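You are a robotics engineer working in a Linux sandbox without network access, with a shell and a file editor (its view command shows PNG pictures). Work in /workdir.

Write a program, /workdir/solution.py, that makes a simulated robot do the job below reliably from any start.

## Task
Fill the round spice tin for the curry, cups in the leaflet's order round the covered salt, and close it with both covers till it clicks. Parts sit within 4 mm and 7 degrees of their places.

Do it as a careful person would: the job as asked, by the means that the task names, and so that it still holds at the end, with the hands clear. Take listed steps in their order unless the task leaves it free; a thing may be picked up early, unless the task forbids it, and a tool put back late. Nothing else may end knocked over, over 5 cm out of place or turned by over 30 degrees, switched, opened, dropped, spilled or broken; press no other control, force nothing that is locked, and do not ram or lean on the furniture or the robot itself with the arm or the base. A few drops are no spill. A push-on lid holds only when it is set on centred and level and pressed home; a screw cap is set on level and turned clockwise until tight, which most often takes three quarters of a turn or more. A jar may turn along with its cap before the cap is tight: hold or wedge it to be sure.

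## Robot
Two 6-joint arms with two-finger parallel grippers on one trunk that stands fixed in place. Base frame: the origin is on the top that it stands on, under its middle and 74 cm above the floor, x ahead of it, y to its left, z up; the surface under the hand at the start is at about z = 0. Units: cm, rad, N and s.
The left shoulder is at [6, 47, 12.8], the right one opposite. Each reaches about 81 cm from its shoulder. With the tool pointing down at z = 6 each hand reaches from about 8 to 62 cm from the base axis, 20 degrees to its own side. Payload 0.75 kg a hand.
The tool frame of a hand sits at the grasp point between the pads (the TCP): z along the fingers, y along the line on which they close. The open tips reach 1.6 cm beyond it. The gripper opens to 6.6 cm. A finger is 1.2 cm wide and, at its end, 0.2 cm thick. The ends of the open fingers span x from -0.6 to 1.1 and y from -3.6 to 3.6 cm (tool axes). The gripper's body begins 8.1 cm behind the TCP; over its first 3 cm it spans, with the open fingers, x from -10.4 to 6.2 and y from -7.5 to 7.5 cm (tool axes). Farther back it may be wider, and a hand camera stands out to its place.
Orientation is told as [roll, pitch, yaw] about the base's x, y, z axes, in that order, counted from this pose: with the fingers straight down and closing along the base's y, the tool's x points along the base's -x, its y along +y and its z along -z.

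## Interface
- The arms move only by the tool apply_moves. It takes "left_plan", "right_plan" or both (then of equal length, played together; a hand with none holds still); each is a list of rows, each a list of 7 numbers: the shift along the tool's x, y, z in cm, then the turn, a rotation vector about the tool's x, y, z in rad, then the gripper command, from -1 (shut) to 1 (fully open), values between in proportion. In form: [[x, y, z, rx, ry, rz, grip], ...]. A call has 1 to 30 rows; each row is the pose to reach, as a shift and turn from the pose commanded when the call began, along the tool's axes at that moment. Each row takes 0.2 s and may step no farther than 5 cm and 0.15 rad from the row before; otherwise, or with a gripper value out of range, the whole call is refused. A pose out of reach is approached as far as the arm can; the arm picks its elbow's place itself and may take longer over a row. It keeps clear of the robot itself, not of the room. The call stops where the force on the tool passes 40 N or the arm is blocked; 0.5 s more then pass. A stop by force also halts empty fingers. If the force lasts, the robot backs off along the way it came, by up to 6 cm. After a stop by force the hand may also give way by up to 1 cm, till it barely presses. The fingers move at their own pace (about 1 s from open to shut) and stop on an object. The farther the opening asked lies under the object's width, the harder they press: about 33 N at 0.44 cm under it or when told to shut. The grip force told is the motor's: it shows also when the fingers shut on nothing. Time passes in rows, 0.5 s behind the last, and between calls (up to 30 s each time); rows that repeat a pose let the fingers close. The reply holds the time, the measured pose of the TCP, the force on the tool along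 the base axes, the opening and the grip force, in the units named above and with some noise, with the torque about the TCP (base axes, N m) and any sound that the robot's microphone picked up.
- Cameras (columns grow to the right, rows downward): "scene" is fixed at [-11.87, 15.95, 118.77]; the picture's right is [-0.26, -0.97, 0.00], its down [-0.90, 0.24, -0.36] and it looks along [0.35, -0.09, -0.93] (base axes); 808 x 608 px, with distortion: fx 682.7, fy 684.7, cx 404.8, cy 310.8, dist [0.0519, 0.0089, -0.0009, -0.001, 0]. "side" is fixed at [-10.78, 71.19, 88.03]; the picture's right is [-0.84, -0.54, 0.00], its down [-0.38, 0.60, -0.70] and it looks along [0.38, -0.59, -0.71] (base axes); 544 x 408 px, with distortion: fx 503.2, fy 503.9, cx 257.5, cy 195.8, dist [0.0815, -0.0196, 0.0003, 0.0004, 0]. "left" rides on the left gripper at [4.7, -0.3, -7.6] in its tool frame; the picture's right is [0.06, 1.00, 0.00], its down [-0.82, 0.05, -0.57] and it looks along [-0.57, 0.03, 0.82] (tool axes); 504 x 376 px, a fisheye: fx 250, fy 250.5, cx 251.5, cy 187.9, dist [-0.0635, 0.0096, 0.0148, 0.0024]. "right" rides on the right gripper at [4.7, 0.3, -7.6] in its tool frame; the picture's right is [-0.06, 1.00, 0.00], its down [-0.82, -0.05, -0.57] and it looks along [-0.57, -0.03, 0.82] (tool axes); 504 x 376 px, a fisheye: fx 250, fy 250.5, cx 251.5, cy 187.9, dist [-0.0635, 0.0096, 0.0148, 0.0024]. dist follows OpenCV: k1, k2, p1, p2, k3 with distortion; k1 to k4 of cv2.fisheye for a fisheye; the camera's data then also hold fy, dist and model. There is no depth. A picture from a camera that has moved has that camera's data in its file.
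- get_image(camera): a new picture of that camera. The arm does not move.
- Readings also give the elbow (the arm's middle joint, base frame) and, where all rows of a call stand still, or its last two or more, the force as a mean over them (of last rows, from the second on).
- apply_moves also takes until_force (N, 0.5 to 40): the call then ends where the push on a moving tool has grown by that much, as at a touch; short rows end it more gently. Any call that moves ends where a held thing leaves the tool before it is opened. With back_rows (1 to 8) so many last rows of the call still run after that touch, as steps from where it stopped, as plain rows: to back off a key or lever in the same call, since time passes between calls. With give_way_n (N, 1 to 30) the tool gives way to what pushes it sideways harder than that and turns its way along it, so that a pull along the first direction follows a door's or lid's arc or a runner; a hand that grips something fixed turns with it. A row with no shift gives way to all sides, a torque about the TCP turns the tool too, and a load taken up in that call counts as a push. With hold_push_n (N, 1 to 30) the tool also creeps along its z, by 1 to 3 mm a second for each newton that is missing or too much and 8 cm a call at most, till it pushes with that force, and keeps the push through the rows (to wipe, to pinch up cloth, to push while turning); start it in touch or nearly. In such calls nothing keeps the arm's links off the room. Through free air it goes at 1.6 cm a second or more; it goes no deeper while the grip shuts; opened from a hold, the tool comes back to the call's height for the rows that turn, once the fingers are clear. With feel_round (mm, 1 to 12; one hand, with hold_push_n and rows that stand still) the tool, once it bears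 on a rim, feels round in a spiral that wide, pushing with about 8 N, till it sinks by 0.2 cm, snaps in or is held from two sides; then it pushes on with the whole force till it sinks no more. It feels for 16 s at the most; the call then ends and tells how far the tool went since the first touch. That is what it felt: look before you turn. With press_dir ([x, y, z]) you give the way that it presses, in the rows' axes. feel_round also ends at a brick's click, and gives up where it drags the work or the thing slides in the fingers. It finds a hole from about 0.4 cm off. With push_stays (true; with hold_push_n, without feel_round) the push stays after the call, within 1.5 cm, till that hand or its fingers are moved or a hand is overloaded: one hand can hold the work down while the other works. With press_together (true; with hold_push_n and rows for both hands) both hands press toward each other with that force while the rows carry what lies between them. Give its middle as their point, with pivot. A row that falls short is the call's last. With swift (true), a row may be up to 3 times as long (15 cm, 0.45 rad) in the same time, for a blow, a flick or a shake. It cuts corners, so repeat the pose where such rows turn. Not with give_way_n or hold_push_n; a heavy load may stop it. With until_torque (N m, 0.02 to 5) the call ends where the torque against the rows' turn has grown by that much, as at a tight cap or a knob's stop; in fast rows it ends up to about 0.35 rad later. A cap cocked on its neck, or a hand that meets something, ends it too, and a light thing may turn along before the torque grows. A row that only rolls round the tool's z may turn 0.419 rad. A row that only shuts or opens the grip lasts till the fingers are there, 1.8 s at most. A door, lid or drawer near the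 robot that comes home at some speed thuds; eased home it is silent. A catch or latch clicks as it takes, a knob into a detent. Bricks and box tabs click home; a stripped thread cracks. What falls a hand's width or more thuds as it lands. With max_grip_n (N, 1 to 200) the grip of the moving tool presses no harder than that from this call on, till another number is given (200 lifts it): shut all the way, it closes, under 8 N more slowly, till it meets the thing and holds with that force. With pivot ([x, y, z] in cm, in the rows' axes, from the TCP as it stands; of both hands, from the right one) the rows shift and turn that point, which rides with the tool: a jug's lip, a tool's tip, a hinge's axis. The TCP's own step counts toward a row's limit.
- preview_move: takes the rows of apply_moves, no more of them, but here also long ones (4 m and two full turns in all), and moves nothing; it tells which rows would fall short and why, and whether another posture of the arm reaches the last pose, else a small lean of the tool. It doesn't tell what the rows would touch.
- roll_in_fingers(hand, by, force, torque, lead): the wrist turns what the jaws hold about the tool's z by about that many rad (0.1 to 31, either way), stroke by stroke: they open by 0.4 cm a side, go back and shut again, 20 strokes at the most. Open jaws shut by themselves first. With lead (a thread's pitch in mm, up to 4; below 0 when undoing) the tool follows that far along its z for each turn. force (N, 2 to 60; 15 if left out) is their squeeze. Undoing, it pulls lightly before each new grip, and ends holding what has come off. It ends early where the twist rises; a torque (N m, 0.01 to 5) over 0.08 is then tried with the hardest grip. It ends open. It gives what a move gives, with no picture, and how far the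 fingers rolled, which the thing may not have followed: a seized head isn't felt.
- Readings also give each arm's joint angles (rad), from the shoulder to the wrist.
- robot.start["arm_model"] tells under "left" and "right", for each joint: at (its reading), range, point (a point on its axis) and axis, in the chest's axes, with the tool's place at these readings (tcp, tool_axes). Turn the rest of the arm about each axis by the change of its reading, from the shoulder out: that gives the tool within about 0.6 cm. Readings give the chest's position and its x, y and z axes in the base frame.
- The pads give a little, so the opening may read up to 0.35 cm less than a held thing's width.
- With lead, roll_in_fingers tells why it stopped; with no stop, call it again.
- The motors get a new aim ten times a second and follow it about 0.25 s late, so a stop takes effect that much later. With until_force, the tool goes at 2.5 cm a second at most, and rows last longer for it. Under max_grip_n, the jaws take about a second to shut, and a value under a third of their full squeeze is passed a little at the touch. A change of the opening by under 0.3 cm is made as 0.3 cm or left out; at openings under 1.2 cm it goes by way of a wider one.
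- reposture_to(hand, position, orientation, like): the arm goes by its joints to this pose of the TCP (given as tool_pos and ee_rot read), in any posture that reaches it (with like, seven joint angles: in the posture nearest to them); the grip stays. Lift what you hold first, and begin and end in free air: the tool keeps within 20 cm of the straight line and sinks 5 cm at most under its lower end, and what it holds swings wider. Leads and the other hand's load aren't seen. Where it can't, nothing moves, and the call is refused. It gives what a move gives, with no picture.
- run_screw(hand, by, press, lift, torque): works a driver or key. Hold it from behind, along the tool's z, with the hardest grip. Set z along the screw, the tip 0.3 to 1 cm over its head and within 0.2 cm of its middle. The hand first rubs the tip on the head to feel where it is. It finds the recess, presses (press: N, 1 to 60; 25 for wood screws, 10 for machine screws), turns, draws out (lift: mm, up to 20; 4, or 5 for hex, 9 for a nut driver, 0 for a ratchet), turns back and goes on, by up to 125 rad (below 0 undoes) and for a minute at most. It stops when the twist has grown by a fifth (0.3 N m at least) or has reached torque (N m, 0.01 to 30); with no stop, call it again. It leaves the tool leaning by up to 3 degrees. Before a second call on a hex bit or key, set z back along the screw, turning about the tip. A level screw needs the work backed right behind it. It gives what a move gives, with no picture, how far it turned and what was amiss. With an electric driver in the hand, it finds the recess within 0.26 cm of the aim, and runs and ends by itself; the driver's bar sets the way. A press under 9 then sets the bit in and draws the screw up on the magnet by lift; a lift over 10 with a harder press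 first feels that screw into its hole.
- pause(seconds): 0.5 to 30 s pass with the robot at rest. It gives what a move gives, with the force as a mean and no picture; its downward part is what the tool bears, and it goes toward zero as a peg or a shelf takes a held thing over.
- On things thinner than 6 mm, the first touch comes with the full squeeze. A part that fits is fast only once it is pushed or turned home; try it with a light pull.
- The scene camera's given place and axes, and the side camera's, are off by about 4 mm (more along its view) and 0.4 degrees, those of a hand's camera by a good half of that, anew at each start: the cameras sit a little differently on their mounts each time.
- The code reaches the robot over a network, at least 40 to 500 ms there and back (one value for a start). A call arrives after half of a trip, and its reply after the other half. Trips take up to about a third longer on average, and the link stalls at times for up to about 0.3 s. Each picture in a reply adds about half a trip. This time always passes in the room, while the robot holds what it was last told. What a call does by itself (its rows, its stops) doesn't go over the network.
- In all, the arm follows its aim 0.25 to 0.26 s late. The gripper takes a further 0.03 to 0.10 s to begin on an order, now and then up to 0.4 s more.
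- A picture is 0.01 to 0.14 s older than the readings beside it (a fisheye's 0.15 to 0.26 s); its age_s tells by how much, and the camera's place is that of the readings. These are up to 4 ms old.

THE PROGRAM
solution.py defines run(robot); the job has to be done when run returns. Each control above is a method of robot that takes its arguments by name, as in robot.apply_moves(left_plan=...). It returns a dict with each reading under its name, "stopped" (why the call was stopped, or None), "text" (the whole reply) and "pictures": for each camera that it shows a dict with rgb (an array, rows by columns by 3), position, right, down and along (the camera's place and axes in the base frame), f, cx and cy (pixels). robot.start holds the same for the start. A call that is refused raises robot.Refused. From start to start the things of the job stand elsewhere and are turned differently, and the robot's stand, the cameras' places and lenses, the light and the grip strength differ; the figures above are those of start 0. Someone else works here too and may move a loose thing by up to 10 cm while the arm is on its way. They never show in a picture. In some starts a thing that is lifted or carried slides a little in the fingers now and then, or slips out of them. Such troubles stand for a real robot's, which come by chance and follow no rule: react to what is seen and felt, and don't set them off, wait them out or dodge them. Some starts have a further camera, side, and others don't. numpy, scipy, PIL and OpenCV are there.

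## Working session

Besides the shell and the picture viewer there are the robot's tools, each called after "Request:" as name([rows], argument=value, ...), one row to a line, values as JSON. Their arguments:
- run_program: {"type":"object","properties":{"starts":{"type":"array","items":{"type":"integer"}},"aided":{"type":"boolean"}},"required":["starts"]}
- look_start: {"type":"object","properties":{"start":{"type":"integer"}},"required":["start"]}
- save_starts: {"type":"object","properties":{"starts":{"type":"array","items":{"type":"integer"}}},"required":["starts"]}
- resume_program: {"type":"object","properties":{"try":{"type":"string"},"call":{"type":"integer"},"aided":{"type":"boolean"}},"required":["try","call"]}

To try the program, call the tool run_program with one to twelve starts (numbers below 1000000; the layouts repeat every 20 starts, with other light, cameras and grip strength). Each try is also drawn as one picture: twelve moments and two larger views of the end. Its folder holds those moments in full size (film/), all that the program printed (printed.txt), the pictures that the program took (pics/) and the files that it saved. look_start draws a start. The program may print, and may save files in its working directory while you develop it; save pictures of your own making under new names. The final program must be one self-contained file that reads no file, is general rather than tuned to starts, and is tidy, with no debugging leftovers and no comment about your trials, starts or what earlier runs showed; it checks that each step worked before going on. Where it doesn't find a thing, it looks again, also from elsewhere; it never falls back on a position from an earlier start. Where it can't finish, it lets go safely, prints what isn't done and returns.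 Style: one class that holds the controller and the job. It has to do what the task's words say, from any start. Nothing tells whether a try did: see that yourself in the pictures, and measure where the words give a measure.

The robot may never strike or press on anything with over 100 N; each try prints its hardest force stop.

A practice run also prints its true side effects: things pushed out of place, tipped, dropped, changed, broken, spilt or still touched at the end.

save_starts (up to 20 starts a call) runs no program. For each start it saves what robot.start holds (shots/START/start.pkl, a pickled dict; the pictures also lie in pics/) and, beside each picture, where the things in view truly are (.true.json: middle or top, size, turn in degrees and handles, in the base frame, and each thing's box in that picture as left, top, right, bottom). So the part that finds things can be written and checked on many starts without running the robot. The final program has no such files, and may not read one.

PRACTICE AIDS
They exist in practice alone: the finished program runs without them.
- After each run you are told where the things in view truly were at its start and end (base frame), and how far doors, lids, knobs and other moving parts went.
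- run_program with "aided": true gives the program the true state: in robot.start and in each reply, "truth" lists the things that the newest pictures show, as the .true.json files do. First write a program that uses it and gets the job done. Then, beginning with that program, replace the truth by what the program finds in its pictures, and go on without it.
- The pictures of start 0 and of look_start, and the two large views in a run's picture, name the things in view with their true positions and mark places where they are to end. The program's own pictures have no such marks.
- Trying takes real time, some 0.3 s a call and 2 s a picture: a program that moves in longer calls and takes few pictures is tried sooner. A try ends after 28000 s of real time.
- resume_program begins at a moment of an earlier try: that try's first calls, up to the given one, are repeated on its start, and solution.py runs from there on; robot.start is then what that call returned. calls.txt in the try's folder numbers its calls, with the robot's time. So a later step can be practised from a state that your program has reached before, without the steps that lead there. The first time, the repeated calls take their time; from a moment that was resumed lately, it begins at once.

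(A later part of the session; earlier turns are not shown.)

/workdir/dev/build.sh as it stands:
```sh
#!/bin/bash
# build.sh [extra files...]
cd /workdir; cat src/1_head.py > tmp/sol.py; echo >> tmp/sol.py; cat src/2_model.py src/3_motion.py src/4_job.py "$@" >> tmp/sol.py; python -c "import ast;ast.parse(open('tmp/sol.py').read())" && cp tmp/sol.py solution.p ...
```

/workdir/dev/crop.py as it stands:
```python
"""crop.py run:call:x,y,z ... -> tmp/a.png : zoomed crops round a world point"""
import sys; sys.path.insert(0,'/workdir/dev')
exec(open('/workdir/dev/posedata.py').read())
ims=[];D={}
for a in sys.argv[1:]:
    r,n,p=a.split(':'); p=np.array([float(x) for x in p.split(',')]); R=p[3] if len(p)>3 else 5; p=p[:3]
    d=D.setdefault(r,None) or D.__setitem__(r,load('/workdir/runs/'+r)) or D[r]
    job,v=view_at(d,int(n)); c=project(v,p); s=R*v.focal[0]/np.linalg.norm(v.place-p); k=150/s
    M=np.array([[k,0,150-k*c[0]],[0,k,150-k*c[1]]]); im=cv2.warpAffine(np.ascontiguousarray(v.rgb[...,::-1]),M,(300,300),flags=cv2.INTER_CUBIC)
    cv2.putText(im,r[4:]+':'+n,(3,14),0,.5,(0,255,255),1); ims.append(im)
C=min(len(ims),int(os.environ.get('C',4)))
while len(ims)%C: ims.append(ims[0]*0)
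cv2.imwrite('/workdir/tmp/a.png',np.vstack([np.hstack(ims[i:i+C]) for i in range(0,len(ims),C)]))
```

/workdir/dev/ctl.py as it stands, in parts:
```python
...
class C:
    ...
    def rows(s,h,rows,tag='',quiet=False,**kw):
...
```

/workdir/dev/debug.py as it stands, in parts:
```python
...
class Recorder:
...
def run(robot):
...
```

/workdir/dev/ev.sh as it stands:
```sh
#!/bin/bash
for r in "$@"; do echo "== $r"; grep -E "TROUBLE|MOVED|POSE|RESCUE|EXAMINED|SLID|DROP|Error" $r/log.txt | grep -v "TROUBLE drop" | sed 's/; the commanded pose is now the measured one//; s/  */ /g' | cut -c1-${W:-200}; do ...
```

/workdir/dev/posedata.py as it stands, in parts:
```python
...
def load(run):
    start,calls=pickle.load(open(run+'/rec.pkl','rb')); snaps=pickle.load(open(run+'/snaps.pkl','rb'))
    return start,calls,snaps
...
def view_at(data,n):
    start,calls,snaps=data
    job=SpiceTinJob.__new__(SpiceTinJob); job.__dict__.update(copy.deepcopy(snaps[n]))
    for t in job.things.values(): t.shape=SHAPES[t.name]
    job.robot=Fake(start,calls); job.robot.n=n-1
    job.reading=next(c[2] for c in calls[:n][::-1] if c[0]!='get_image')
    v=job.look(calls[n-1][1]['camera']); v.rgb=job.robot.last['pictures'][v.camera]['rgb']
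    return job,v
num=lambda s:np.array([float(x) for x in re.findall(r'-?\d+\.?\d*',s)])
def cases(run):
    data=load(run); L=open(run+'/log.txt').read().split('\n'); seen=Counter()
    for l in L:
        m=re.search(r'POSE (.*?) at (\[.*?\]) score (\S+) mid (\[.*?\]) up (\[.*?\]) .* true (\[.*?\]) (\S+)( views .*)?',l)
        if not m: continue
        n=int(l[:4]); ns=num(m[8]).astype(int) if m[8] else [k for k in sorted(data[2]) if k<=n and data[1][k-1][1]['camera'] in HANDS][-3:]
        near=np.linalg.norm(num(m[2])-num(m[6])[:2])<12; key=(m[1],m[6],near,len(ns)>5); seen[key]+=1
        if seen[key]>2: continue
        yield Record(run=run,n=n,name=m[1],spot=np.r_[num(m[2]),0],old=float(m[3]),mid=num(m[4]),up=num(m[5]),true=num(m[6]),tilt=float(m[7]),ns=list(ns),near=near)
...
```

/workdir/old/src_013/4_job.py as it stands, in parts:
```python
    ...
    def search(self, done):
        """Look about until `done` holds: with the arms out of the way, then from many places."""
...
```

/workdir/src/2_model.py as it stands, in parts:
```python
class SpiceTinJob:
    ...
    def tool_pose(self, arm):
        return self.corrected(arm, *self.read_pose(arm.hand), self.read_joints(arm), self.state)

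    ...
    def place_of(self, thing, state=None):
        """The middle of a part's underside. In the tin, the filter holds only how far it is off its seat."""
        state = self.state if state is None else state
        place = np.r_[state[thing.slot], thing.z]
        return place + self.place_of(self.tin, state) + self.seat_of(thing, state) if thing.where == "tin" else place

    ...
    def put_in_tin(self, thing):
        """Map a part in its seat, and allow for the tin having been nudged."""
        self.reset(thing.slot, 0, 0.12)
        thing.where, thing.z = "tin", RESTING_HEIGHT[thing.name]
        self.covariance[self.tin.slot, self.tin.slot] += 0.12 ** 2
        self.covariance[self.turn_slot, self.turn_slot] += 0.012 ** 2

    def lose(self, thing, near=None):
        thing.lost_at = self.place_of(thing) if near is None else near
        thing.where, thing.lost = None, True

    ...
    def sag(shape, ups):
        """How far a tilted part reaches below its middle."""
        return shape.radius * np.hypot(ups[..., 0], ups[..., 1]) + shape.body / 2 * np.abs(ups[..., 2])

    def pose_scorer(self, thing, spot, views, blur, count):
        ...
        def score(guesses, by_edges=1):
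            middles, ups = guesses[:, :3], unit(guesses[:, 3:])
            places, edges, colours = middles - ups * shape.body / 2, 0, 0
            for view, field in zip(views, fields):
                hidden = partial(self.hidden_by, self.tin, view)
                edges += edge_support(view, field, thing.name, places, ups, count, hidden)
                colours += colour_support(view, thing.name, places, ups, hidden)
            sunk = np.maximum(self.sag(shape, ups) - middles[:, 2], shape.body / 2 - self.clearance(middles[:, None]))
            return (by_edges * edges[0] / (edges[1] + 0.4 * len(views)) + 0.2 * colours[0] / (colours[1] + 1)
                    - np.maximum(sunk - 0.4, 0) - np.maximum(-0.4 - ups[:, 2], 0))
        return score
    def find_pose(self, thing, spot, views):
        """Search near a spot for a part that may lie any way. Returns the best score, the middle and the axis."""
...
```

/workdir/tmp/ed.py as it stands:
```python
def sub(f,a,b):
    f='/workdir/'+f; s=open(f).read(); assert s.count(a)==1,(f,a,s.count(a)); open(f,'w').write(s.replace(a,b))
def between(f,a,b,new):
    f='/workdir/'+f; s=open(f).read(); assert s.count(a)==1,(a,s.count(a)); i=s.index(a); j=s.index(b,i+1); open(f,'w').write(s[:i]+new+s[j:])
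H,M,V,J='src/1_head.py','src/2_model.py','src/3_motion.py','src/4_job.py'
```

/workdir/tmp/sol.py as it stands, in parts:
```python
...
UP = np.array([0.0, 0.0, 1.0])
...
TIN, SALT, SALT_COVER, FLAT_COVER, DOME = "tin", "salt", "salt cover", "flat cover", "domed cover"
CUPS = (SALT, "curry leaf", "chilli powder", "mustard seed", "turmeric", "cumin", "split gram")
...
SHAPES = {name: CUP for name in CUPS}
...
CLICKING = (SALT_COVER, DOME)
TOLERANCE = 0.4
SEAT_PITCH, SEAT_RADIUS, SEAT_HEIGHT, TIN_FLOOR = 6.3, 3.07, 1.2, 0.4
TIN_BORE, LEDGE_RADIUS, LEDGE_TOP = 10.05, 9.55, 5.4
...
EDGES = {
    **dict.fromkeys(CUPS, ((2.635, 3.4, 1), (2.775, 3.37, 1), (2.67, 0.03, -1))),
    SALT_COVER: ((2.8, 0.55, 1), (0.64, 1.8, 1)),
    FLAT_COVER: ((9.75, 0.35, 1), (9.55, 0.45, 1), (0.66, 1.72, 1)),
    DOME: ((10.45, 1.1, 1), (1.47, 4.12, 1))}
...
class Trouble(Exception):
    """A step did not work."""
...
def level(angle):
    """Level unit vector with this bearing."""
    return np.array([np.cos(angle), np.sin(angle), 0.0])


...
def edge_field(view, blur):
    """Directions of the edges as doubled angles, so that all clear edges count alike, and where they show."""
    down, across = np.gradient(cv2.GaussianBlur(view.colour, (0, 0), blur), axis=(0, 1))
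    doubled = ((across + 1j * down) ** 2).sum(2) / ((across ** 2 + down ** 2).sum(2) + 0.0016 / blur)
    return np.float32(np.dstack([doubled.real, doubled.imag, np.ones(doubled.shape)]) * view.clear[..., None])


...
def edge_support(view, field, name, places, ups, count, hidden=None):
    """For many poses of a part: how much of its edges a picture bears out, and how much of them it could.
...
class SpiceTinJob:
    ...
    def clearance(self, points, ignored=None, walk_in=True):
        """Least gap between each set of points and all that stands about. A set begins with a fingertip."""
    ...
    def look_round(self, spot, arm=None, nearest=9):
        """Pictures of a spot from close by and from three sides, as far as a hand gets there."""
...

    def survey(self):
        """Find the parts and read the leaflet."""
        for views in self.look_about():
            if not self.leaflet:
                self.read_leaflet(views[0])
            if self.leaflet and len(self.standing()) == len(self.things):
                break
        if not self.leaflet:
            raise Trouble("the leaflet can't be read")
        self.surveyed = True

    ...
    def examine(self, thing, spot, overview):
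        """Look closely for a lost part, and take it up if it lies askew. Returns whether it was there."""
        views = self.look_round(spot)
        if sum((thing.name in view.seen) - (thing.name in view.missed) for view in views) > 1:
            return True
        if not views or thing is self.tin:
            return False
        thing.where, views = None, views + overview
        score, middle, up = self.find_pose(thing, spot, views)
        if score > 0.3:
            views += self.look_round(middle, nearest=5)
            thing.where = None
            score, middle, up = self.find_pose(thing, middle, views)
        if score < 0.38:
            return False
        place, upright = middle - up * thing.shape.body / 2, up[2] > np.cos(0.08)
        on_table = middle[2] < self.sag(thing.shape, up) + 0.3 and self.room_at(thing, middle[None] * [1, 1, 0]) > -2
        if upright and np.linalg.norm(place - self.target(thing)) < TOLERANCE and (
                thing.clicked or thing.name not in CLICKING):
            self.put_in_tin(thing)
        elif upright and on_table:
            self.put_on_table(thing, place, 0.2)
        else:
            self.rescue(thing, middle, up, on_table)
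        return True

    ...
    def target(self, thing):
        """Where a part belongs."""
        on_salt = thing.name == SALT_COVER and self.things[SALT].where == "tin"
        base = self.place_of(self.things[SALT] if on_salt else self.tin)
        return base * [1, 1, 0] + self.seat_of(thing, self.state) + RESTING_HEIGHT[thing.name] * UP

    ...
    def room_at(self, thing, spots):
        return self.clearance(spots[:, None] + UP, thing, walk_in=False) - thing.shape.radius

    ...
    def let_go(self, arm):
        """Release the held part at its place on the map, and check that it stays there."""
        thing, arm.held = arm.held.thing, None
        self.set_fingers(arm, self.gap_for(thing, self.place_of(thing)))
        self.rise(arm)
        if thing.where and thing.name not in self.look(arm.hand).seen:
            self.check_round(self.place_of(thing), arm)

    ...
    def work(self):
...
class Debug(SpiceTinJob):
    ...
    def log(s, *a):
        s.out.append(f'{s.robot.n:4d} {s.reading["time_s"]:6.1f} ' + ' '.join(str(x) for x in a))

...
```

View /workdir/tmp/a.png

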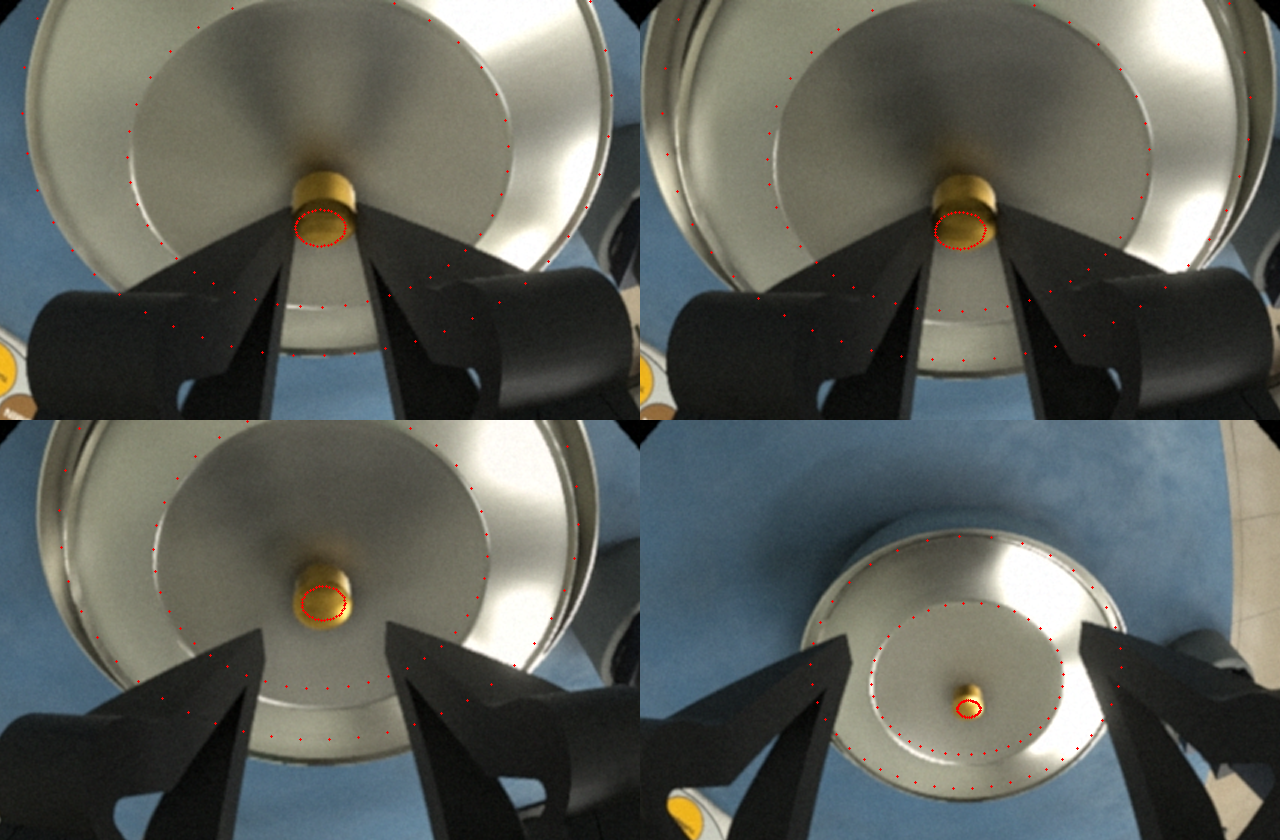

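```bash
cd /workdir && cat > tmp/q.py <<'EOF'
exec(open('/workdir/dev/posedata.py').read())
import glob,time
C=[]
for r in ['018_start9','018_start1','018_start3','018_start12','017_start3','015_start2','015_start8','015_start10','015_start17','015_start18','015_start19','014_start14','014_start15','014_start16']:
    L=open('runs/'+r+'/log.txt').read().split('\n'); d=load('runs/'+r)
    i=[k for k,l in enumerate(L) if 'RELEASED flat cover' in l][-1]; n0=int(L[i][:4]); V=[]
    for n in [k for k in sorted(d[2]) if n0<=k<=n0+7][:4]:
        job,v=view_at(d,n); V.append(v)
    job.robot=None; C.append((r,job,V))
pickle.dump(C,open('tmp/flat.pkl','wb'))
rs=np.arange(5.6,6.3,0.025); zs=np.arange(-0.3,0.5,0.05); acc=0
for r,job,V in C[1:]:
    f=job.things[FLAT_COVER]
    for v in V:
        fld=edge_field(v,0.6); S=np.zeros((len(zs),len(rs),2))
        for a,z in enumerate(zs):
            for b,rr in enumerate(rs):
                EDGES['x']=((rr,z,1),); S[a,b]=edge_support(v,fld,'x',job.place_of(f)[None],UP[None],64)[:,0]
        acc=acc+S
S=acc[...,0]/acc[...,1]; a,b=np.unravel_index(S.argmax(),S.shape); print(rs[b],zs[a],S.max()); print(S.max(1))
EOF
python tmp/q.py; cat > tmp/q2.py <<'EOF'
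exec(open('/workdir/dev/posedata.py').read())
C=pickle.load(open('tmp/flat.pkl','rb'))
for E in (((9.75,.35,1),(9.55,.45,1),(5.95,.1,1),(.66,1.72,1)),((9.75,.35,1),(5.95,.1,1),(.66,1.72,1)),((5.95,.1,1),(.66,1.72,1))):
  EDGES[FLAT_COVER]=E
  for sel in (slice(1,4),slice(0,4),slice(0,1)):
    o=[]
    for r,job,V in C:
        f=job.things[FLAT_COVER]; f.where='tin'; f.shape=SHAPES[FLAT_COVER]; m=job.place_of(f)+.2*UP; f.where=None
        s,mid,up=job.find_pose(f,m,V[sel]); o.append('%.1f'%np.degrees(np.arccos(up[2])))
    print(len(E),sel.start,sel.stop,*o)
EOF
python tmp/q2.py
```

```text
5.975000000000005 0.09999999999999992 0.45378674565953575
[0.38 0.4  0.42 0.43 0.44 0.44 0.44 0.45 0.45 0.45 0.44 0.43 0.4  0.38 0.34 0.3 ]
4 1 4 6.0 1.1 0.6 0.9 1.7 1.1 2.2 1.1 2.0 1.2 0.4 1.5 0.5 0.9
4 0 4 5.7 0.9 0.5 0.7 1.0 1.3 0.8 0.5 2.2 1.4 0.8 1.1 0.6 1.0
4 0 1 4.7 1.5 0.9 3.1 1.0 0.7 1.3 0.5 2.6 2.2 1.0 0.7 1.4 2.1
3 1 4 6.1 1.5 0.4 0.8 1.4 1.2 0.3 0.6 1.4 1.0 1.4 1.0 0.3 0.9
3 0 4 5.7 0.7 0.3 0.9 1.3 1.1 0.2 0.4 0.6 1.3 0.9 0.9 0.5 0.9
3 0 1 4.8 1.5 1.2 3.0 1.0 0.7 1.4 0.9 0.9 2.2 1.5 0.7 1.6 1.2
2 1 4 7.6 1.2 1.0 0.8 1.9 1.2 2.0 1.2 2.3 2.2 2.6 1.8 1.3 1.3
2 0 4 6.6 1.4 1.2 0.8 1.9 1.1 0.1 0.5 2.5 2.8 0.8 1.2 1.0 0.8
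2 0 1 9.7 2.4 2.6 2.5 11.1 1.1 2.6 1.3 1.2 12.9 1.9 2.2 2.6 5.8
```

```bash
cd /workdir && python - <<'EOF'
exec(open('tmp/ed.py').read())
sub(H,"FLAT_COVER: ((9.75, 0.35, 1), (9.55, 0.45, 1), (0.66, 1.72, 1)),","FLAT_COVER: ((9.75, 0.35, 1), (5.97, 0.1, 1), (0.66, 1.72, 1)),")
sub(H,"TOLERANCE = 0.4\n","TOLERANCE, LEVEL_WITHIN = 0.4, 0.055\n")
sub(M,'''            sunk = np.maximum(self.sag(shape, ups) - middles[:, 2], shape.body / 2 - self.clearance(middles[:, None]))
''','''            sunk = np.maximum(self.sag(shape, ups) - middles[:, 2],
                              shape.body / 2 - self.clearance(middles[:, None], thing))
''')
between(J,"        place, upright = middle - up * thing.shape.body / 2","        elif upright and on_table:",'''        place, upright = middle - up * thing.shape.body / 2, up[2] > np.cos(LEVEL_WITHIN)
        on_table = middle[2] < self.sag(thing.shape, up) + 0.3 and self.room_at(thing, middle[None] * [1, 1, 0]) > -2
        off = np.linalg.norm(place - self.target(thing))
        if (thing.clicked and off < 2) if thing.name in CLICKING else (upright and off < TOLERANCE):
            self.put_in_tin(thing)
''')
sub(J,'''        self.put_in_tin(thing)
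        self.let_go(arm)
''','''        self.put_in_tin(thing)
        self.let_go(arm)
        if thing.name == FLAT_COVER:
            self.check_level(thing, arm)
''')
sub(J,'''    def survey(self):''','''    def check_level(self, thing, arm):
        """Check that a cover lies level in the tin, with no edge hanging on the rim."""
        views = self.look_round(self.place_of(thing), arm)
        if views and self.find_pose(thing, self.place_of(thing), views)[2][2] < np.cos(LEVEL_WITHIN):
            self.lose(thing)
            raise Trouble(f"the {thing.name} lies askew")

    def survey(self):''')
EOF
dev/build.sh dev/debug.py; cat > dev/t_held2.py <<'EOF'
"""in-hand fit against truth: t_held2.py name run..."""
exec(open('/workdir/dev/posedata.py').read())
name=sys.argv[1]; rows=[]
for r in sys.argv[2:]:
    d=load(r); cur=None
    for l in open(r+'/log.txt'):
        m=re.search(r'(PICK|RESCUE) (.*?) (\[|left|right)',l)
        if m: cur=m[2]
        m=re.search(r'HELD.* at (\[.*?\]) tilt (\[.*?\]) true (\[.*?\]) (\[.*?\]) (\d+)',l)
        if not m or (cur!=name if name!='cup' else cur not in CUPS): continue
        job,v=view_at(d,int(l[:4])); a=v.arm; p,R=job.tool_pose(a); h=a.held; up=R@h.up
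        rows.append((np.linalg.norm(h.offset-h.gripped[0]),np.degrees(np.arccos(up[2])),float(m[5]),(p+R@h.offset)[2]+h.thing.shape.height/2-num(m[4]).mean(),*((p+R@h.offset)-num(m[1])),np.linalg.norm(num(m[2]))))
        x=rows[-1]
        if abs(x[1]-x[2])>2 or abs(x[3])>.35 or np.linalg.norm(x[4:7])>.2: print(r[5:],l[:4],np.array(x))
A=np.array(rows); print(len(A),'tilt err new %.2f old %.2f'%(np.abs(A[:,1]-A[:,2]).mean(),np.abs(A[:,7]-A[:,2]).mean()),'z err %.2f+-%.2f'%(A[:,3].mean(),A[:,3].std()),'change',A[:,4:7].mean(0),A[:,4:7].std(0))
EOF
(python dev/t_held2.py "flat cover" runs/018_start{9,1,3,12} runs/015_start* > tmp/o1.txt &  python dev/t_held2.py cup runs/015_start{2,8,10} > tmp/o2.txt; wait); cat tmp/o1.txt tmp/o2.txt | cut -c1-150
```

```text
018_start9  404 [ 0.03  1.03  7.   -0.05 -0.01 -0.01 -0.03  1.26]
52 tilt err new 0.54 old 0.56 z err 0.09+-0.05 change [ 0.01 -0.   -0.02] [0.02 0.02 0.03]
015_start2   78 [ 0.03  0.06  0.    0.03 -0.    0.22  0.07  0.4 ]
015_start10   76 [ 0.2   0.57  1.    0.01 -0.14 -0.01  0.23  0.4 ]
133 tilt err new 0.41 old 0.49 z err -0.01+-0.07 change [-0.01 -0.01  0.01] [0.03 0.04 0.03]
```

```bash
cd /workdir; cat > dev/askew.py <<'EOF'


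class Askew(Debug):
    """sets the flat cover off centre the first time, to practise the check"""
    done = False

    def target(s, thing):
        t = super().target(thing)
        if thing.name == FLAT_COVER and thing.where == 'hand' and not s.done: t = t + s.off
        return t

    def check_level(s, thing, arm):
        s.done = True
        super().check_level(thing, arm)

    def recover(s):
        if s.things[FLAT_COVER].where == 'hand': s.done = True
        super().recover()


def run(robot):
    rec = Recorder(robot)
    job = Askew(rec); job.out = []; job.off = 0.36 * level(np.random.default_rng().uniform(0, 7))
    t0 = _time.process_time()
    try:
        job.work()
    except Exception:
        job.log(traceback.format_exc()); print(traceback.format_exc()[-500:])
    finally:
        print('calls', rec.n, 'time', job.reading['time_s'], 'cpu %.0f' % (_time.process_time() - t0))
        open('log.txt', 'w').write('\n'.join(job.out) + '\n')
        if type(robot).__name__ != 'Replay': pickle.dump((robot.start, rec.calls), open('rec.pkl', 'wb')); pickle.dump(job.snaps, open('snaps.pkl', 'wb'))
EOF
dev/build.sh dev/debug.py dev/askew.py; df -h /workdir | tail -1; du -sh runs
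```

```text
/dev/vda        252G  6.9G   75G   9% /
4.8G	runs
```

Request:
run_program(starts=[20,21,25,27,31,33], aided=true)

```text
start 20: the program ran to its end; ended at 853 s after 491 calls; force stops 0; side effects: none; picture: runs/019_start20/film.png
truly, at the start (base frame, cm): round spice tin middle [42.2, -5.5, 3.3], turned -98.0 degrees; salt cup middle [29.4, -45.0, 1.7], turned -91.0 degrees; turmeric cup middle [43.7, 16.4, 1.7], turned 50.0 degrees; mustard seed cup middle [44.1, -24.8, 1.7], turned 138.0 degrees; chilli powder cup middle [53.6, 11.6, 1.7], turned -23.0 degrees; curry leaf cup middle [22.9, 4.4, 1.7], turned 158.0 degrees; split gram cup middle [13.7, 4.6, 1.7], turned -75.0 degrees; cumin cup middle [26.9, 35.9, 1.7], turned 81.0 degrees; flat inner cover middle [54.1, 37.2, 0.9], turned 85.0 degrees; salt cover middle [20.5, -25.7, 1.0], turned 158.0 degrees; domed cover middle [48.0, -43.3, 2.1], turned -165.0 degrees
truly, at the end (base frame, cm): round spice tin middle [41.7, -6.0, 3.3], turned -98.0 degrees; flat inner cover middle [41.7, -5.9, 6.3], turned 41.0 degrees; domed cover middle [41.7, -6.0, 7.7], turned -120.0 degrees
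T 314 the flat cover lies askew
T 384 the flat cover lies askew
The tin is filled and has clicked shut.
calls 491 time 852.9 cpu 83

start 21: the program ran to its end; ended at 719 s after 432 calls; force stops 0; side effects: none; picture: runs/019_start21/film.png
truly, at the start (base frame, cm): round spice tin middle [46.6, 11.7, 3.3], turned -110.0 degrees; salt cup middle [23.8, 18.0, 1.7], turned 158.0 degrees; turmeric cup middle [17.4, 27.2, 1.7], turned 102.0 degrees; mustard seed cup middle [20.7, -14.1, 1.7], turned -122.0 degrees; chilli powder cup middle [34.9, 36.7, 1.7], turned -65.0 degrees; curry leaf cup middle [8.0, 32.3, 1.7], turned -76.0 degrees; split gram cup middle [51.5, -8.4, 1.7], turned 86.0 degrees; cumin cup middle [33.5, 54.1, 1.7], turned 157.0 degrees; flat inner cover middle [52.0, 42.5, 0.9], turned -99.0 degrees; salt cover middle [26.4, 5.3, 1.0], turned -140.0 degrees; domed cover middle [44.5, -26.8, 2.1], turned -102.0 degrees
truly, at the end (base frame, cm): round spice tin middle [46.5, 11.8, 3.3], turned -110.0 degrees; flat inner cover middle [46.6, 11.9, 6.3], turned -138.0 degrees; domed cover middle [46.5, 11.8, 7.7], turned -28.0 degrees
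T 171 the split gram is not where it was
T 289 the flat cover lies askew
T 364 w 9 (right hand): the held thing left the tool
The tin is filled and has clicked shut.
calls 432 time 718.5 cpu 65

start 25: the program ran to its end; ended at 693 s after 424 calls; force stops 0; side effects: none; picture: runs/019_start25/film.png
truly, at the start (base frame, cm): round spice tin middle [37.3, 5.0, 3.3], turned -89.0 degrees; salt cup middle [21.0, -7.5, 1.7], turned -64.0 degrees; turmeric cup middle [28.1, 23.7, 1.7], turned -6.0 degrees; mustard seed cup middle [31.6, -13.0, 1.7], turned 48.0 degrees; chilli powder cup middle [11.6, 25.7, 1.7], turned -87.0 degrees; curry leaf cup middle [11.9, 9.9, 1.7], turned 104.0 degrees; split gram cup middle [42.9, -11.8, 1.7], turned 40.0 degrees; cumin cup middle [46.7, 20.9, 1.7], turned 174.0 degrees; flat inner cover middle [42.1, 43.1, 0.9], turned -66.0 degrees; salt cover middle [7.7, -25.3, 1.0], turned -145.0 degrees; domed cover middle [36.4, -34.5, 2.1], turned 74.0 degrees; leaflet middle [63.4, -7.0, 13.3], turned -87.0 degrees
truly, at the end (base frame, cm): round spice tin middle [37.2, 5.2, 3.3], turned -90.0 degrees; flat inner cover middle [37.2, 5.3, 6.3], turned -120.0 degrees; domed cover middle [37.2, 5.2, 7.7], turned 105.0 degrees
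T 185 w 8 (right hand): the held thing left the tool
T 317 the flat cover lies askew
The tin is filled and has clicked shut.
calls 424 time 693.1 cpu 64

start 27: the program ran to its end; ended at 643 s after 385 calls; force stops 0; side effects: none; picture: runs/019_start27/film.png
truly, at the start (base frame, cm): round spice tin middle [38.6, -0.9, 3.3], turned -82.0 degrees; salt cup middle [19.8, -21.0, 1.7], turned 45.0 degrees; turmeric cup middle [21.6, 8.2, 1.7], turned 153.0 degrees; mustard seed cup middle [16.4, -33.6, 1.7], turned 79.0 degrees; chilli powder cup middle [56.7, 3.3, 1.7], turned 72.0 degrees; curry leaf cup middle [19.3, 26.3, 1.7], turned -168.0 degrees; split gram cup middle [35.2, -19.6, 1.7], turned -78.0 degrees; cumin cup middle [25.2, 17.6, 1.7], turned 22.0 degrees; flat inner cover middle [40.0, 41.6, 0.9], turned 31.0 degrees; salt cover middle [18.1, -9.6, 1.0], turned -141.0 degrees; domed cover middle [52.0, -37.5, 2.1], turned 104.0 degrees; leaflet middle [72.9, 1.2, 13.3], turned -88.0 degrees
truly, at the end (base frame, cm): round spice tin middle [38.6, -0.7, 3.3], turned -82.0 degrees; flat inner cover middle [38.5, -0.8, 6.3], turned -11.0 degrees; domed cover middle [38.6, -0.7, 7.7], turned 147.0 degrees
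T 283 the flat cover lies askew
The tin is filled and has clicked shut.
calls 385 time 643.0 cpu 59

start 31: the program ran to its end; ended at 762 s after 416 calls; force stops 0; side effects: none; picture: runs/019_start31/film.png
truly, at the start (base frame, cm): round spice tin middle [47.3, -0.8, 3.3], turned -102.0 degrees; salt cup middle [35.8, -24.6, 1.7], turned -159.0 degrees; turmeric cup middle [51.0, 18.2, 1.7], turned 49.0 degrees; mustard seed cup middle [25.9, -23.8, 1.7], turned 6.0 degrees; chilli powder cup middle [15.8, 29.8, 1.7], turned 111.0 degrees; curry leaf cup middle [29.5, -7.2, 1.7], turned -122.0 degrees; split gram cup middle [17.3, -7.6, 1.7], turned 155.0 degrees; cumin cup middle [20.1, 9.0, 1.7], turned 81.0 degrees; flat inner cover middle [47.5, 39.1, 0.9], turned 29.0 degrees; salt cover middle [23.5, -39.2, 1.0], turned 162.0 degrees; domed cover middle [45.5, -43.4, 2.1], turned -17.0 degrees; leaflet middle [71.6, 0.0, 13.3], turned -90.0 degrees
truly, at the end (base frame, cm): round spice tin middle [46.6, -1.0, 3.3], turned -101.0 degrees; flat inner cover middle [46.7, -1.0, 6.3], turned -5.0 degrees; domed cover middle [46.6, -1.0, 7.7], turned 27.0 degrees
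T 15 the salt is not where it was
T 309 the flat cover lies askew
The tin is filled and has clicked shut.
calls 416 time 761.6 cpu 61

start 33: the program ran to its end; ended at 630 s after 369 calls; force stops 0; side effects: none; picture: runs/019_start33/film.png
truly, at the start (base frame, cm): round spice tin middle [42.2, -0.7, 3.3], turned -97.0 degrees; salt cup middle [27.0, -36.8, 1.7], turned -37.0 degrees; turmeric cup middle [27.6, 42.9, 1.7], turned -9.0 degrees; mustard seed cup middle [23.2, -5.8, 1.7], turned 178.0 degrees; chilli powder cup middle [16.9, 19.0, 1.7], turned 38.0 degrees; curry leaf cup middle [29.4, 30.9, 1.7], turned -113.0 degrees; split gram cup middle [24.7, 4.0, 1.7], turned -35.0 degrees; cumin cup middle [51.1, 15.4, 1.7], turned -96.0 degrees; flat inner cover middle [51.9, 39.2, 0.9], turned -43.0 degrees; salt cover middle [41.2, -18.5, 1.0], turned 60.0 degrees; domed cover middle [43.9, -43.5, 2.1], turned -94.0 degrees; leaflet middle [70.8, -7.1, 13.3], turned -95.0 degrees
truly, at the end (base frame, cm): round spice tin middle [42.0, -1.1, 3.3], turned -101.0 degrees; flat inner cover middle [42.1, -1.1, 6.3], turned -97.0 degrees; domed cover middle [42.0, -1.1, 7.7], turned -51.0 degrees
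T 263 the flat cover lies askew
The tin is filled and has clicked shut.
calls 369 time 629.6 cpu 56
```

```bash
cd /workdir && W=150 dev/ev.sh runs/019_start* | sed 's/views.*//' | grep -v RESCUE; awk '$1>=366 && $1<=378' runs/019_start20/log.txt | sed 's/  */ /g; s/ b \[.*//' | cut -c1-170 | grep -v TEXT
```

```text
== runs/019_start20
 314 523.3 POSE flat cover at [41.93 -5.3 ] score 0.67 mid [42.09 -5.41 5.86] up [ 0.04 -0.05 1. ] tilt 4 true [42.0, -5.5, 6.5] 4 
 314 523.3 TROUBLE the flat cover lies askew
 324 545.0 POSE flat cover at [42.1 -5.44] score 0.63 mid [42.03 -5.31 5.88] up [ 0.04 -0.05 1. ] tilt 4 true [42.0, -5.5, 6.5] 4 
 330 561.2 POSE flat cover at [42.03 -5.31] score 0.66 mid [42.03 -5.36 5.88] up [ 0.07 -0.03 1. ] tilt 4 true [42.0, -5.5, 6.5] 4 
 344 594.8 EXAMINED flat cover [42.1 -5.44] True table
 384 656.9 POSE flat cover at [42.16 -5.56] score 0.68 mid [42.18 -5.56 5.92] up [-0.04 -0.05 1. ] tilt 4 true [42.0, -5.7, 6.6] 4 
 384 656.9 TROUBLE the flat cover lies askew
 394 677.8 POSE flat cover at [41.99 -5.65] score 0.64 mid [42.18 -5.58 6.04] up [-0.05 -0.04 1. ] tilt 4 true [42.0, -5.7, 6.6] 4 
 400 694.1 POSE flat cover at [42.18 -5.58] score 0.67 mid [42.17 -5.56 5.96] up [-0.02 -0.05 1. ] tilt 3 true [42.0, -5.7, 6.6] 4 
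 417 731.8 EXAMINED flat cover [41.99 -5.65] True table
 454 786.5 POSE flat cover at [41.94 -5.6 ] score 0.66 mid [41.96 -5.65 5.57] up [0.03 0.01 1. ] tilt 2 true [41.9, -5.7, 6.3] 0 
== runs/019_start21
 171 268.4 MOVED split gram [51.5, -8.4, 1.7] [54.4, -3.4, 1.7] 0 86.0 87.0
 171 268.4 TROUBLE the split gram is not where it was
 289 463.8 POSE flat cover at [46.95 11.69] score 0.64 mid [47.01 11.71 5.82] up [-0.07 -0.03 1. ] tilt 4 true [46.8, 11.8, 6.6] 5 
 289 463.8 TROUBLE the flat cover lies askew
 299 483.1 POSE flat cover at [46.76 11.62] score 0.63 mid [47.02 11.67 5.89] up [-0.08 -0.05 1. ] tilt 5 true [46.8, 11.8, 6.6] 5 
 305 498.3 POSE flat cover at [47.02 11.67] score 0.65 mid [46.94 11.71 5.88] up [-0.07 -0.06 1. ] tilt 5 true [46.8, 11.8, 6.6] 5 
 319 531.5 EXAMINED flat cover [46.76 11.62] True table
 353 582.0 POSE flat cover at [46.69 11.77] score 0.60 mid [46.7 11.75 5.51] up [0.02 0. 1. ] tilt 1 true [46.6, 11.9, 6.3] 0 
 364 605.2 TROUBLE stopped in row 9 (right hand): the held thing left the tool
 375 621.4 EXAMINED domed cover [ 44.57 -26.88] True table
== runs/019_start25
 185 280.3 TROUBLE stopped in row 8 (right hand): the held thing left the tool
 197 299.9 EXAMINED split gram [ 45.24 -12.59] True table
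 255 401.1 look right 7 inn [ 0.01 -0.1 -0.01] HELD 1.00 SLID off [ 0.99 -0.02 3.05] at [37.1 4.59 7.26] tilt [ 0.2 -0.7] true [37.4, 4.8] [7.2, 9.2] 
 257 403.1 look right 7 inn [0.02 0.01 0.01] HELD 1.00 SLID off [ 1.02 -0. 2.98] at [37.43 4.96 5.98] tilt [-0.1 -0.2] true [37.7, 5.2] [5.8, 7.9] 2
 259 405.0 look right 7 inn [-0.01 -0.01 -0.02] HELD 1.00 SLID off [ 1.05 -0.03 2.98] at [37.32 4.97 4.64] tilt [0.5 0.7] true [37.6, 5.2] [4.5, 6.6] 
 262 409.2 look right 5 inn [-0. -0.02 0.02] HELD 1.00 SLID off [ 0.95 -0.03 2.96] at [37.3 5.11 3.83] tilt [-2.1 -3.3] true [37.6, 5.3] [3.4, 5.9] 4
 264 411.5 look right 7 inn [-0.03 0.04 0.01] HELD 1.00 SLID off [ 0.91 -0.02 2.98] at [37.16 5.14 7.19] tilt [-0.2 -0.4] true [37.5, 5.3] [7.1, 9.0] 
 266 413.5 look right 7 inn [ 0.03 -0.02 0.02] HELD 1.00 SLID off [ 0.93 -0.04 3.03] at [37.18 5.13 5.98] tilt [-0. -0.1] true [37.5, 5.3] [5.9, 7.8] 
 268 415.4 look right 6 inn [-0. 0.01 -0.02] HELD 1.00 SLID off [ 0.97 -0.02 2.91] at [37.16 4.88 4.32] tilt [0.3 0.7] true [37.5, 5.1] [4.1, 6.1] 1
 271 419.4 look right 6 inn [-0. -0.02 0.01] HELD 1.00 SLID off [ 0.94 -0.02 2.97] at [37.29 5.04 3.48] tilt [0.1 0. ] true [37.6, 5.2] [3.4, 5.4] 1
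 317 493.7 POSE flat cover at [37. 4.98] score 0.63 mid [37.03 5.03 5.93] up [ 0.09 -0.06 0.99] tilt 6 true [37.3, 5.2, 6.6] 6 
 317 493.7 TROUBLE the flat cover lies askew
 327 513.7 POSE flat cover at [37.21 4.93] score 0.60 mid [37.05 5.03 5.92] up [ 0.09 -0.06 0.99] tilt 6 true [37.3, 5.2, 6.6] 6 
 333 529.6 POSE flat cover at [37.05 5.03] score 0.63 mid [37.04 5.04 5.93] up [ 0.09 -0.07 0.99] tilt 6 true [37.3, 5.2, 6.6] 6 
 347 562.8 EXAMINED flat cover [37.21 4.93] True table
 383 616.4 POSE flat cover at [37.09 5.31] score 0.61 mid [37.11 5.3 5.53] up [0.02 0.03 1. ] tilt 2 true [37.3, 5.5, 6.3] 0 
== runs/019_start27
 283 447.9 POSE flat cover at [38.55 -0.48] score 0.63 mid [38.52 -0.53 5.9 ] up [0.04 0.08 1. ] tilt 5 true [38.7, -1.1, 6.6] 5 
 283 447.9 TROUBLE the flat cover lies askew
 293 469.2 POSE flat cover at [38.55 -0.29] score 0.61 mid [38.58 -0.53 5.97] up [0.01 0.08 1. ] tilt 4 true [38.7, -1.1, 6.6] 5 
 299 484.9 POSE flat cover at [38.58 -0.53] score 0.65 mid [38.56 -0.55 5.95] up [0.02 0.1 0.99] tilt 6 true [38.7, -1.1, 6.6] 5 
 314 523.2 EXAMINED flat cover [38.55 -0.29] True table
 348 573.2 POSE flat cover at [38.41 -0.1 ] score 0.64 mid [38.37 -0.11 5.61] up [ 0.02 -0.02 1. ] tilt 2 true [38.5, -0.7, 6.3] 0 
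== runs/019_start31
 15 32.0 MOVED salt [35.8, -24.6, 1.7] [31.0, -32.9, 1.7] 0 -159.0 -159.0
 15 32.0 TROUBLE the salt is not where it was
 26 51.4 EXAMINED salt [ 31.46 -32.73] True table
 309 539.6 POSE flat cover at [47.15 -0.64] score 0.59 mid [47.18 -0.42 5.93] up [-0.06 0.06 1. ] tilt 5 true [47.2, -0.7, 6.6] 5 
 309 539.6 TROUBLE the flat cover lies askew
 319 562.5 POSE flat cover at [47.04 -0.29] score 0.61 mid [47.32 -0.28 5.82] up [-0.12 0.03 0.99] tilt 7 true [47.2, -0.7, 6.6] 5 
 325 579.5 POSE flat cover at [47.32 -0.28] score 0.62 mid [47.21 -0.35 5.81] up [-0.09 0.07 0.99] tilt 6 true [47.2, -0.7, 6.6] 5 
 343 626.5 EXAMINED flat cover [47.04 -0.29] True table
 377 681.8 POSE flat cover at [47.07 -0.12] score 0.61 mid [47.12 -0.26 5.43] up [-0.01 0.01 1. ] tilt 1 true [47.2, -0.6, 6.3] 0 
== runs/019_start33
 263 423.2 POSE flat cover at [42.03 -0.99] score 0.68 mid [42. -1.1 6.03] up [-0.07 0.1 0.99] tilt 7 true [42.4, -1.1, 6.6] 9 
 263 423.2 TROUBLE the flat cover lies askew
 273 444.8 POSE flat cover at [41.85 -0.75] score 0.69 mid [42.04 -1.12 5.9 ] up [-0.06 0.14 0.99] tilt 9 true [42.4, -1.1, 6.6] 9 
 279 460.9 POSE flat cover at [42.04 -1.12] score 0.71 mid [42.03 -1.12 5.91] up [-0.04 0.14 0.99] tilt 8 true [42.4, -1.1, 6.6] 9 
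 295 501.6 EXAMINED flat cover [41.85 -0.75] True table
 329 552.6 POSE flat cover at [41.9 -0.72] score 0.67 mid [41.85 -0.75 5.67] up [ 0.01 -0. 1. ] tilt 1 true [42.3, -0.7, 6.3] 0 
 366 627.8 look right 0 inn [-0. 0. 0.] HELD 1.00 off [ 0.39 -0.01 2.25] at [42.08 -5.61 7.31] tilt [-0.2 0.1] true [42.0, -5.7] [7.0, 9.1] 1
 367 630.5 move r 6 by [-0.03 -0. -1.86] err [0.08 0.06 0.39] [ 0.1 -0.3 0.5] F [ 3. 3. 10.] op 1.7
 368 632.4 bear 2 [0.1 0.07 0.45] F [-3.69, -4.34, 4.32]
 369 632.4 look right 1 inn [ 0.04 -0.03 0.02] HELD 1.00 off [ 0.32 -0.02 2.28] at [42.23 -5.52 5.85] tilt [-2.1 -2.1] true [42.0, -5.7] [5.1, 8.1] 4
 370 634.2 fingers 3.35 -> 3.4 0.1 shift [-0.07 0.03 -0.28]
 371 636.3 move r 5 by [0. 0. 2.71] err [0.09 0.06 0.06] [ 0.1 -0.1 0.3] F [ 0. 1. -4.] op 3.4
 372 636.3 RELEASED flat cover [42.0, -5.7, 6.6] [5.1, 8.1] tilt 4 tin [41.9, -5.7, 3.3]
 372 636.3 look right 1 missed {'flat cover'} inn [-0.02 -0. -0.06]
 373 639.5 move r 9 by [-9.2 0.12 5.42] err [-0.05 -0.16 0.2 ] [ 0.5 -0.2 -0.1] F [6. 8. 1.] op 6.6
 374 639.5 look right 3 inn [ 0.02 0.05 -0.01]
 375 642.7 move r 9 by [ 3.11 -7.09 -0.19] err [-0.01 0.17 0.16] [-0.1 -0. 0. ] F [5. 6. 1.] op 6.6
 376 642.7 look right 2 inn [-0.01 0.02 0.02]
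 377 645.9 move r 9 by [ 7.57 -2.26 -0.18] err [-0.01 -0.08 0.05] [0.2 0. 0.1] F [-7. -5. -3.] op 6.6
 378 645.9 look right 2 inn [-0.04 -0. 0.01]
```

```bash
cd /workdir && cat > dev/flatstat.py <<'EOF'
import glob,re,sys
for r in sys.argv[1:]:
    L=open(r+'/log.txt').read().split('\n')
    on=False;out=[];prev=''
    for l in L:
        if 'PUT flat cover' in l: on=True;out=[]
        if not on: continue
        l2=re.sub(' +',' ',l)
        if ' bear ' in l: out.append('pre'+prev+' B'+re.search(r'\[.*?\]',l2)[0]+' F%.0f'%float(re.findall(r'-?\d+\.?\d*',l2)[-1]))
        elif 'HELD' in l:
            m=re.search(r'at (\[.*?\]) tilt (\[.*?\]) true (\[.*?\]) (\[.*?\]) (\d+)',l2)
            if not m: continue
            prev=m[3]
            if out and out[-1][0]=='p': out.append('z'+m[1].strip('[] ').split()[-1]+' t'+m[2]+' T'+m[5])
        elif 'RELEASED' in l:
            n=[float(x) for x in re.findall(r'-?\d+\.?\d*',l2.split('RELEASED')[1])]; out.append('rel %.1f,%.1f tin %.1f,%.1f z%.1f t%d'%(n[0],n[1],n[6],n[7],n[2],n[5]) if len(n)>7 else '')
        if 'DONE flat' in l or 'TROUBLE' in l: print(r[5:].replace('start',''),' '.join(out)[:220]); on=False
EOF
python dev/flatstat.py runs/019_start*
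```

```text
019_20 pre[41.9, -5.3] B[ 0.05 -0.27 0.3 ] F10 z5.74 t[-0.3 0.5] T4 rel 42.0,-5.5 tin 42.1,-5.6 z6.5 t4
019_20 pre[42.0, -5.7] B[0.1 0.07 0.45] F4 z5.85 t[-2.1 -2.1] T4 rel 42.0,-5.7 tin 41.9,-5.7 z6.6 t4
019_20 pre[41.7, -5.8] B[0.12 0.08 0.38] F3 z5.87 t[-1. -0.4] T3 rel 41.9,-5.7 tin 41.9,-5.8 z6.3 t0
019_21 pre[46.7, 12.2] B[-0.04 -0.31 0.33] F6 z5.78 t[-0.5 0.9] T5 rel 46.8,11.8 tin 46.7,11.7 z6.6 t5
019_21 pre[46.6, 11.9] B[0.02 0.01 0.04] F8 z5.56 t[ 0.5 -0.5] T0 rel 46.6,11.9 tin 46.6,11.8 z6.3 t0
019_25 pre[37.2, 5.2] B[ 0.16 -0.01 0.35] F11 z5.81 t[-0.3 -0. ] T6 rel 37.3,5.2 tin 37.5,5.0 z6.6 t6
019_25 pre[37.3, 5.3] B[-0.01 0.06 0.08] F8 z5.5 t[0. 0.] T0 rel 37.3,5.5 tin 37.3,5.4 z6.3 t0
019_27 pre[38.6, -1.2] B[0.15 0.08 0.43] F6 z5.74 t[-0.6 1. ] T5 rel 38.7,-1.1 tin 38.7,-1.0 z6.6 t5
019_27 pre[38.6, -0.7] B[-0.01 -0.08 0.04] F7 z5.43 t[0.1 0.1] T0 rel 38.5,-0.7 tin 38.6,-0.6 z6.3 t0
019_31 pre[47.4, -0.8] B[-0.24 -0.11 0.39] F3 z5.79 t[0.2 0.4] T5 rel 47.2,-0.7 tin 47.1,-0.7 z6.6 t5
019_31 pre[47.1, -0.3] B[ 0.14 -0.19 0. ] F12 z5.51 t[ 0.3 -0.3] T0 rel 47.2,-0.6 tin 47.1,-0.6 z6.3 t0
019_33 pre[42.3, -1.2] B[0.12 0.02 0.34] F6 z5.74 t[-0.2 0.4] T9 rel 42.4,-1.1 tin 42.3,-0.8 z6.6 t9
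019_33 pre[42.2, -0.7] B[ 0.05 -0.02 0.1 ] F4 z5.48 t[ 0.1 -0.2] T0 rel 42.3,-0.7 tin 42.2,-0.7 z6.3 t0
```

```bash
cd /workdir && cat dev/resume.py; ls dev; grep -n -B3 "PUT flat" runs/019_start20/log.txt | cut -c1-140 | head -12
```

```text
"""resume.py RUNDIR LOOKCALL experiment.py : builds solution.py for resume_program at call LOOKCALL-1 (experiment defines experiment(job))"""
import sys,pickle,base64,zlib,subprocess
run,n,exp=sys.argv[1],int(sys.argv[2]),sys.argv[3]
subprocess.run(['/workdir/dev/build.sh','dev/debug.py'])
snap=pickle.load(open(run+'/snaps.pkl','rb'))[n]
blob=base64.b64encode(zlib.compress(pickle.dumps(snap))).decode()
src=open('/workdir/tmp/sol.py').read()+open(exp).read()+f'''

def run(robot):
    import base64, zlib
    rec = Recorder(robot); rec.n = {n-1}
    job = Debug.__new__(Debug); job.__dict__.update(pickle.loads(zlib.decompress(base64.b64decode("{blob}"))))
    job.robot, job.reading, job.out = rec, robot.start, []
    for t in job.things.values(): t.shape = SHAPES[t.name]
    try: experiment(job)
    except Exception: job.log(traceback.format_exc()); print(traceback.format_exc()[-500:])
    finally:
        open('log.txt', 'w').write('\\n'.join(job.out) + '\\n'); pickle.dump((robot.start, rec.calls), open('rec.pkl', 'wb')); pickle.dump(job.snaps, open('snaps.pkl', 'wb'))
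'''
open('/workdir/solution.py','w').write(src); print('resume at call',n-1)
an1.py
an2.py
an3.py
an4.py
an5.py
askew.py
build.sh
cal1.py
cal2.py
chaos.py
col.py
col2.py
col3.py
crop.py
ctl.py
debug.py
eng.py
ev.sh
exp2.py
exp3.py
exp_fric.py
fing.py
flatstat.py
fric.py
held.py
helddata.py
kin.py
leaf.py
mk.sh
plt.py
posedata.py
poseshow.py
posezoom.py
replay.py
resume.py
seeded.py
stiff.py
sweep.py
t_d2.py
t_disc.py
t_ekf.py
t_held.py
t_held2.py
t_knob.py
t_moved.py
t_plan.py
t_pose.py
t_pose0.py
t_rings.py
t_seat.py
t_seat2.py
t_seat3.py
t_self.py
tp.sh
truthjob.py
vis.py
x_salt.py
x_salt2.py
x_self.py
338- 288  480.4   fingers 0 -> 1.7 16.5 shift [0.04 0.06 0.01]
339- 289  483.4   move l 10 by [0.   0.   8.41] err [-0.04  0.38 -0.02] [0.5 0.  0.9] F [-0. -0. -6.] op 1.7 b [ -3  -7 -12 -15   2   3]
340- 290  483.4  look left 0  inn [-0.02  0.01  0.04] HELD 1.00 off [ 0.68 -0.07  2.27] at [53.97 37.58  8.45] tilt [-0.2 -0.4] true [54.1, 
341: 290  483.4 PUT flat cover [41.98 -5.17  5.4 ] head -55
--
420- 358  616.3   fingers 0 -> 1.7 19.0 shift [-0.04 -0.01 -0.05]
421- 359  619.4   move r 10 by [0.   0.   8.43] err [ 0.07 -0.13 -0.31] [-0.1  0.1 -0.2] F [ 0.  0. -5.] op 1.7 b [ 1 -5 -9 13  8 -6]
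422- 360  619.4  look right 1  inn [-0.04  0.02  0.07] HELD 1.00 off [ 0.34 -0.07  2.34] at [ 16.36 -12.27   8.14] tilt [0.3 0.1] true [16.1
423: 360  619.4 PUT flat cover [42.04 -5.61  5.4 ] head 49
--
508- 434  757.2   fingers 0 -> 1.7 17.1 shift [-0.1   0.02 -0.02]
509- 435  760.3   move r 10 by [0.   0.   8.45] err [-0.27 -0.3  -0.04] [0.2 0.1 0.1] F [ 1.  1. -5.] op 1.7 b [ -1  -2 -10   8   8  -5]
```

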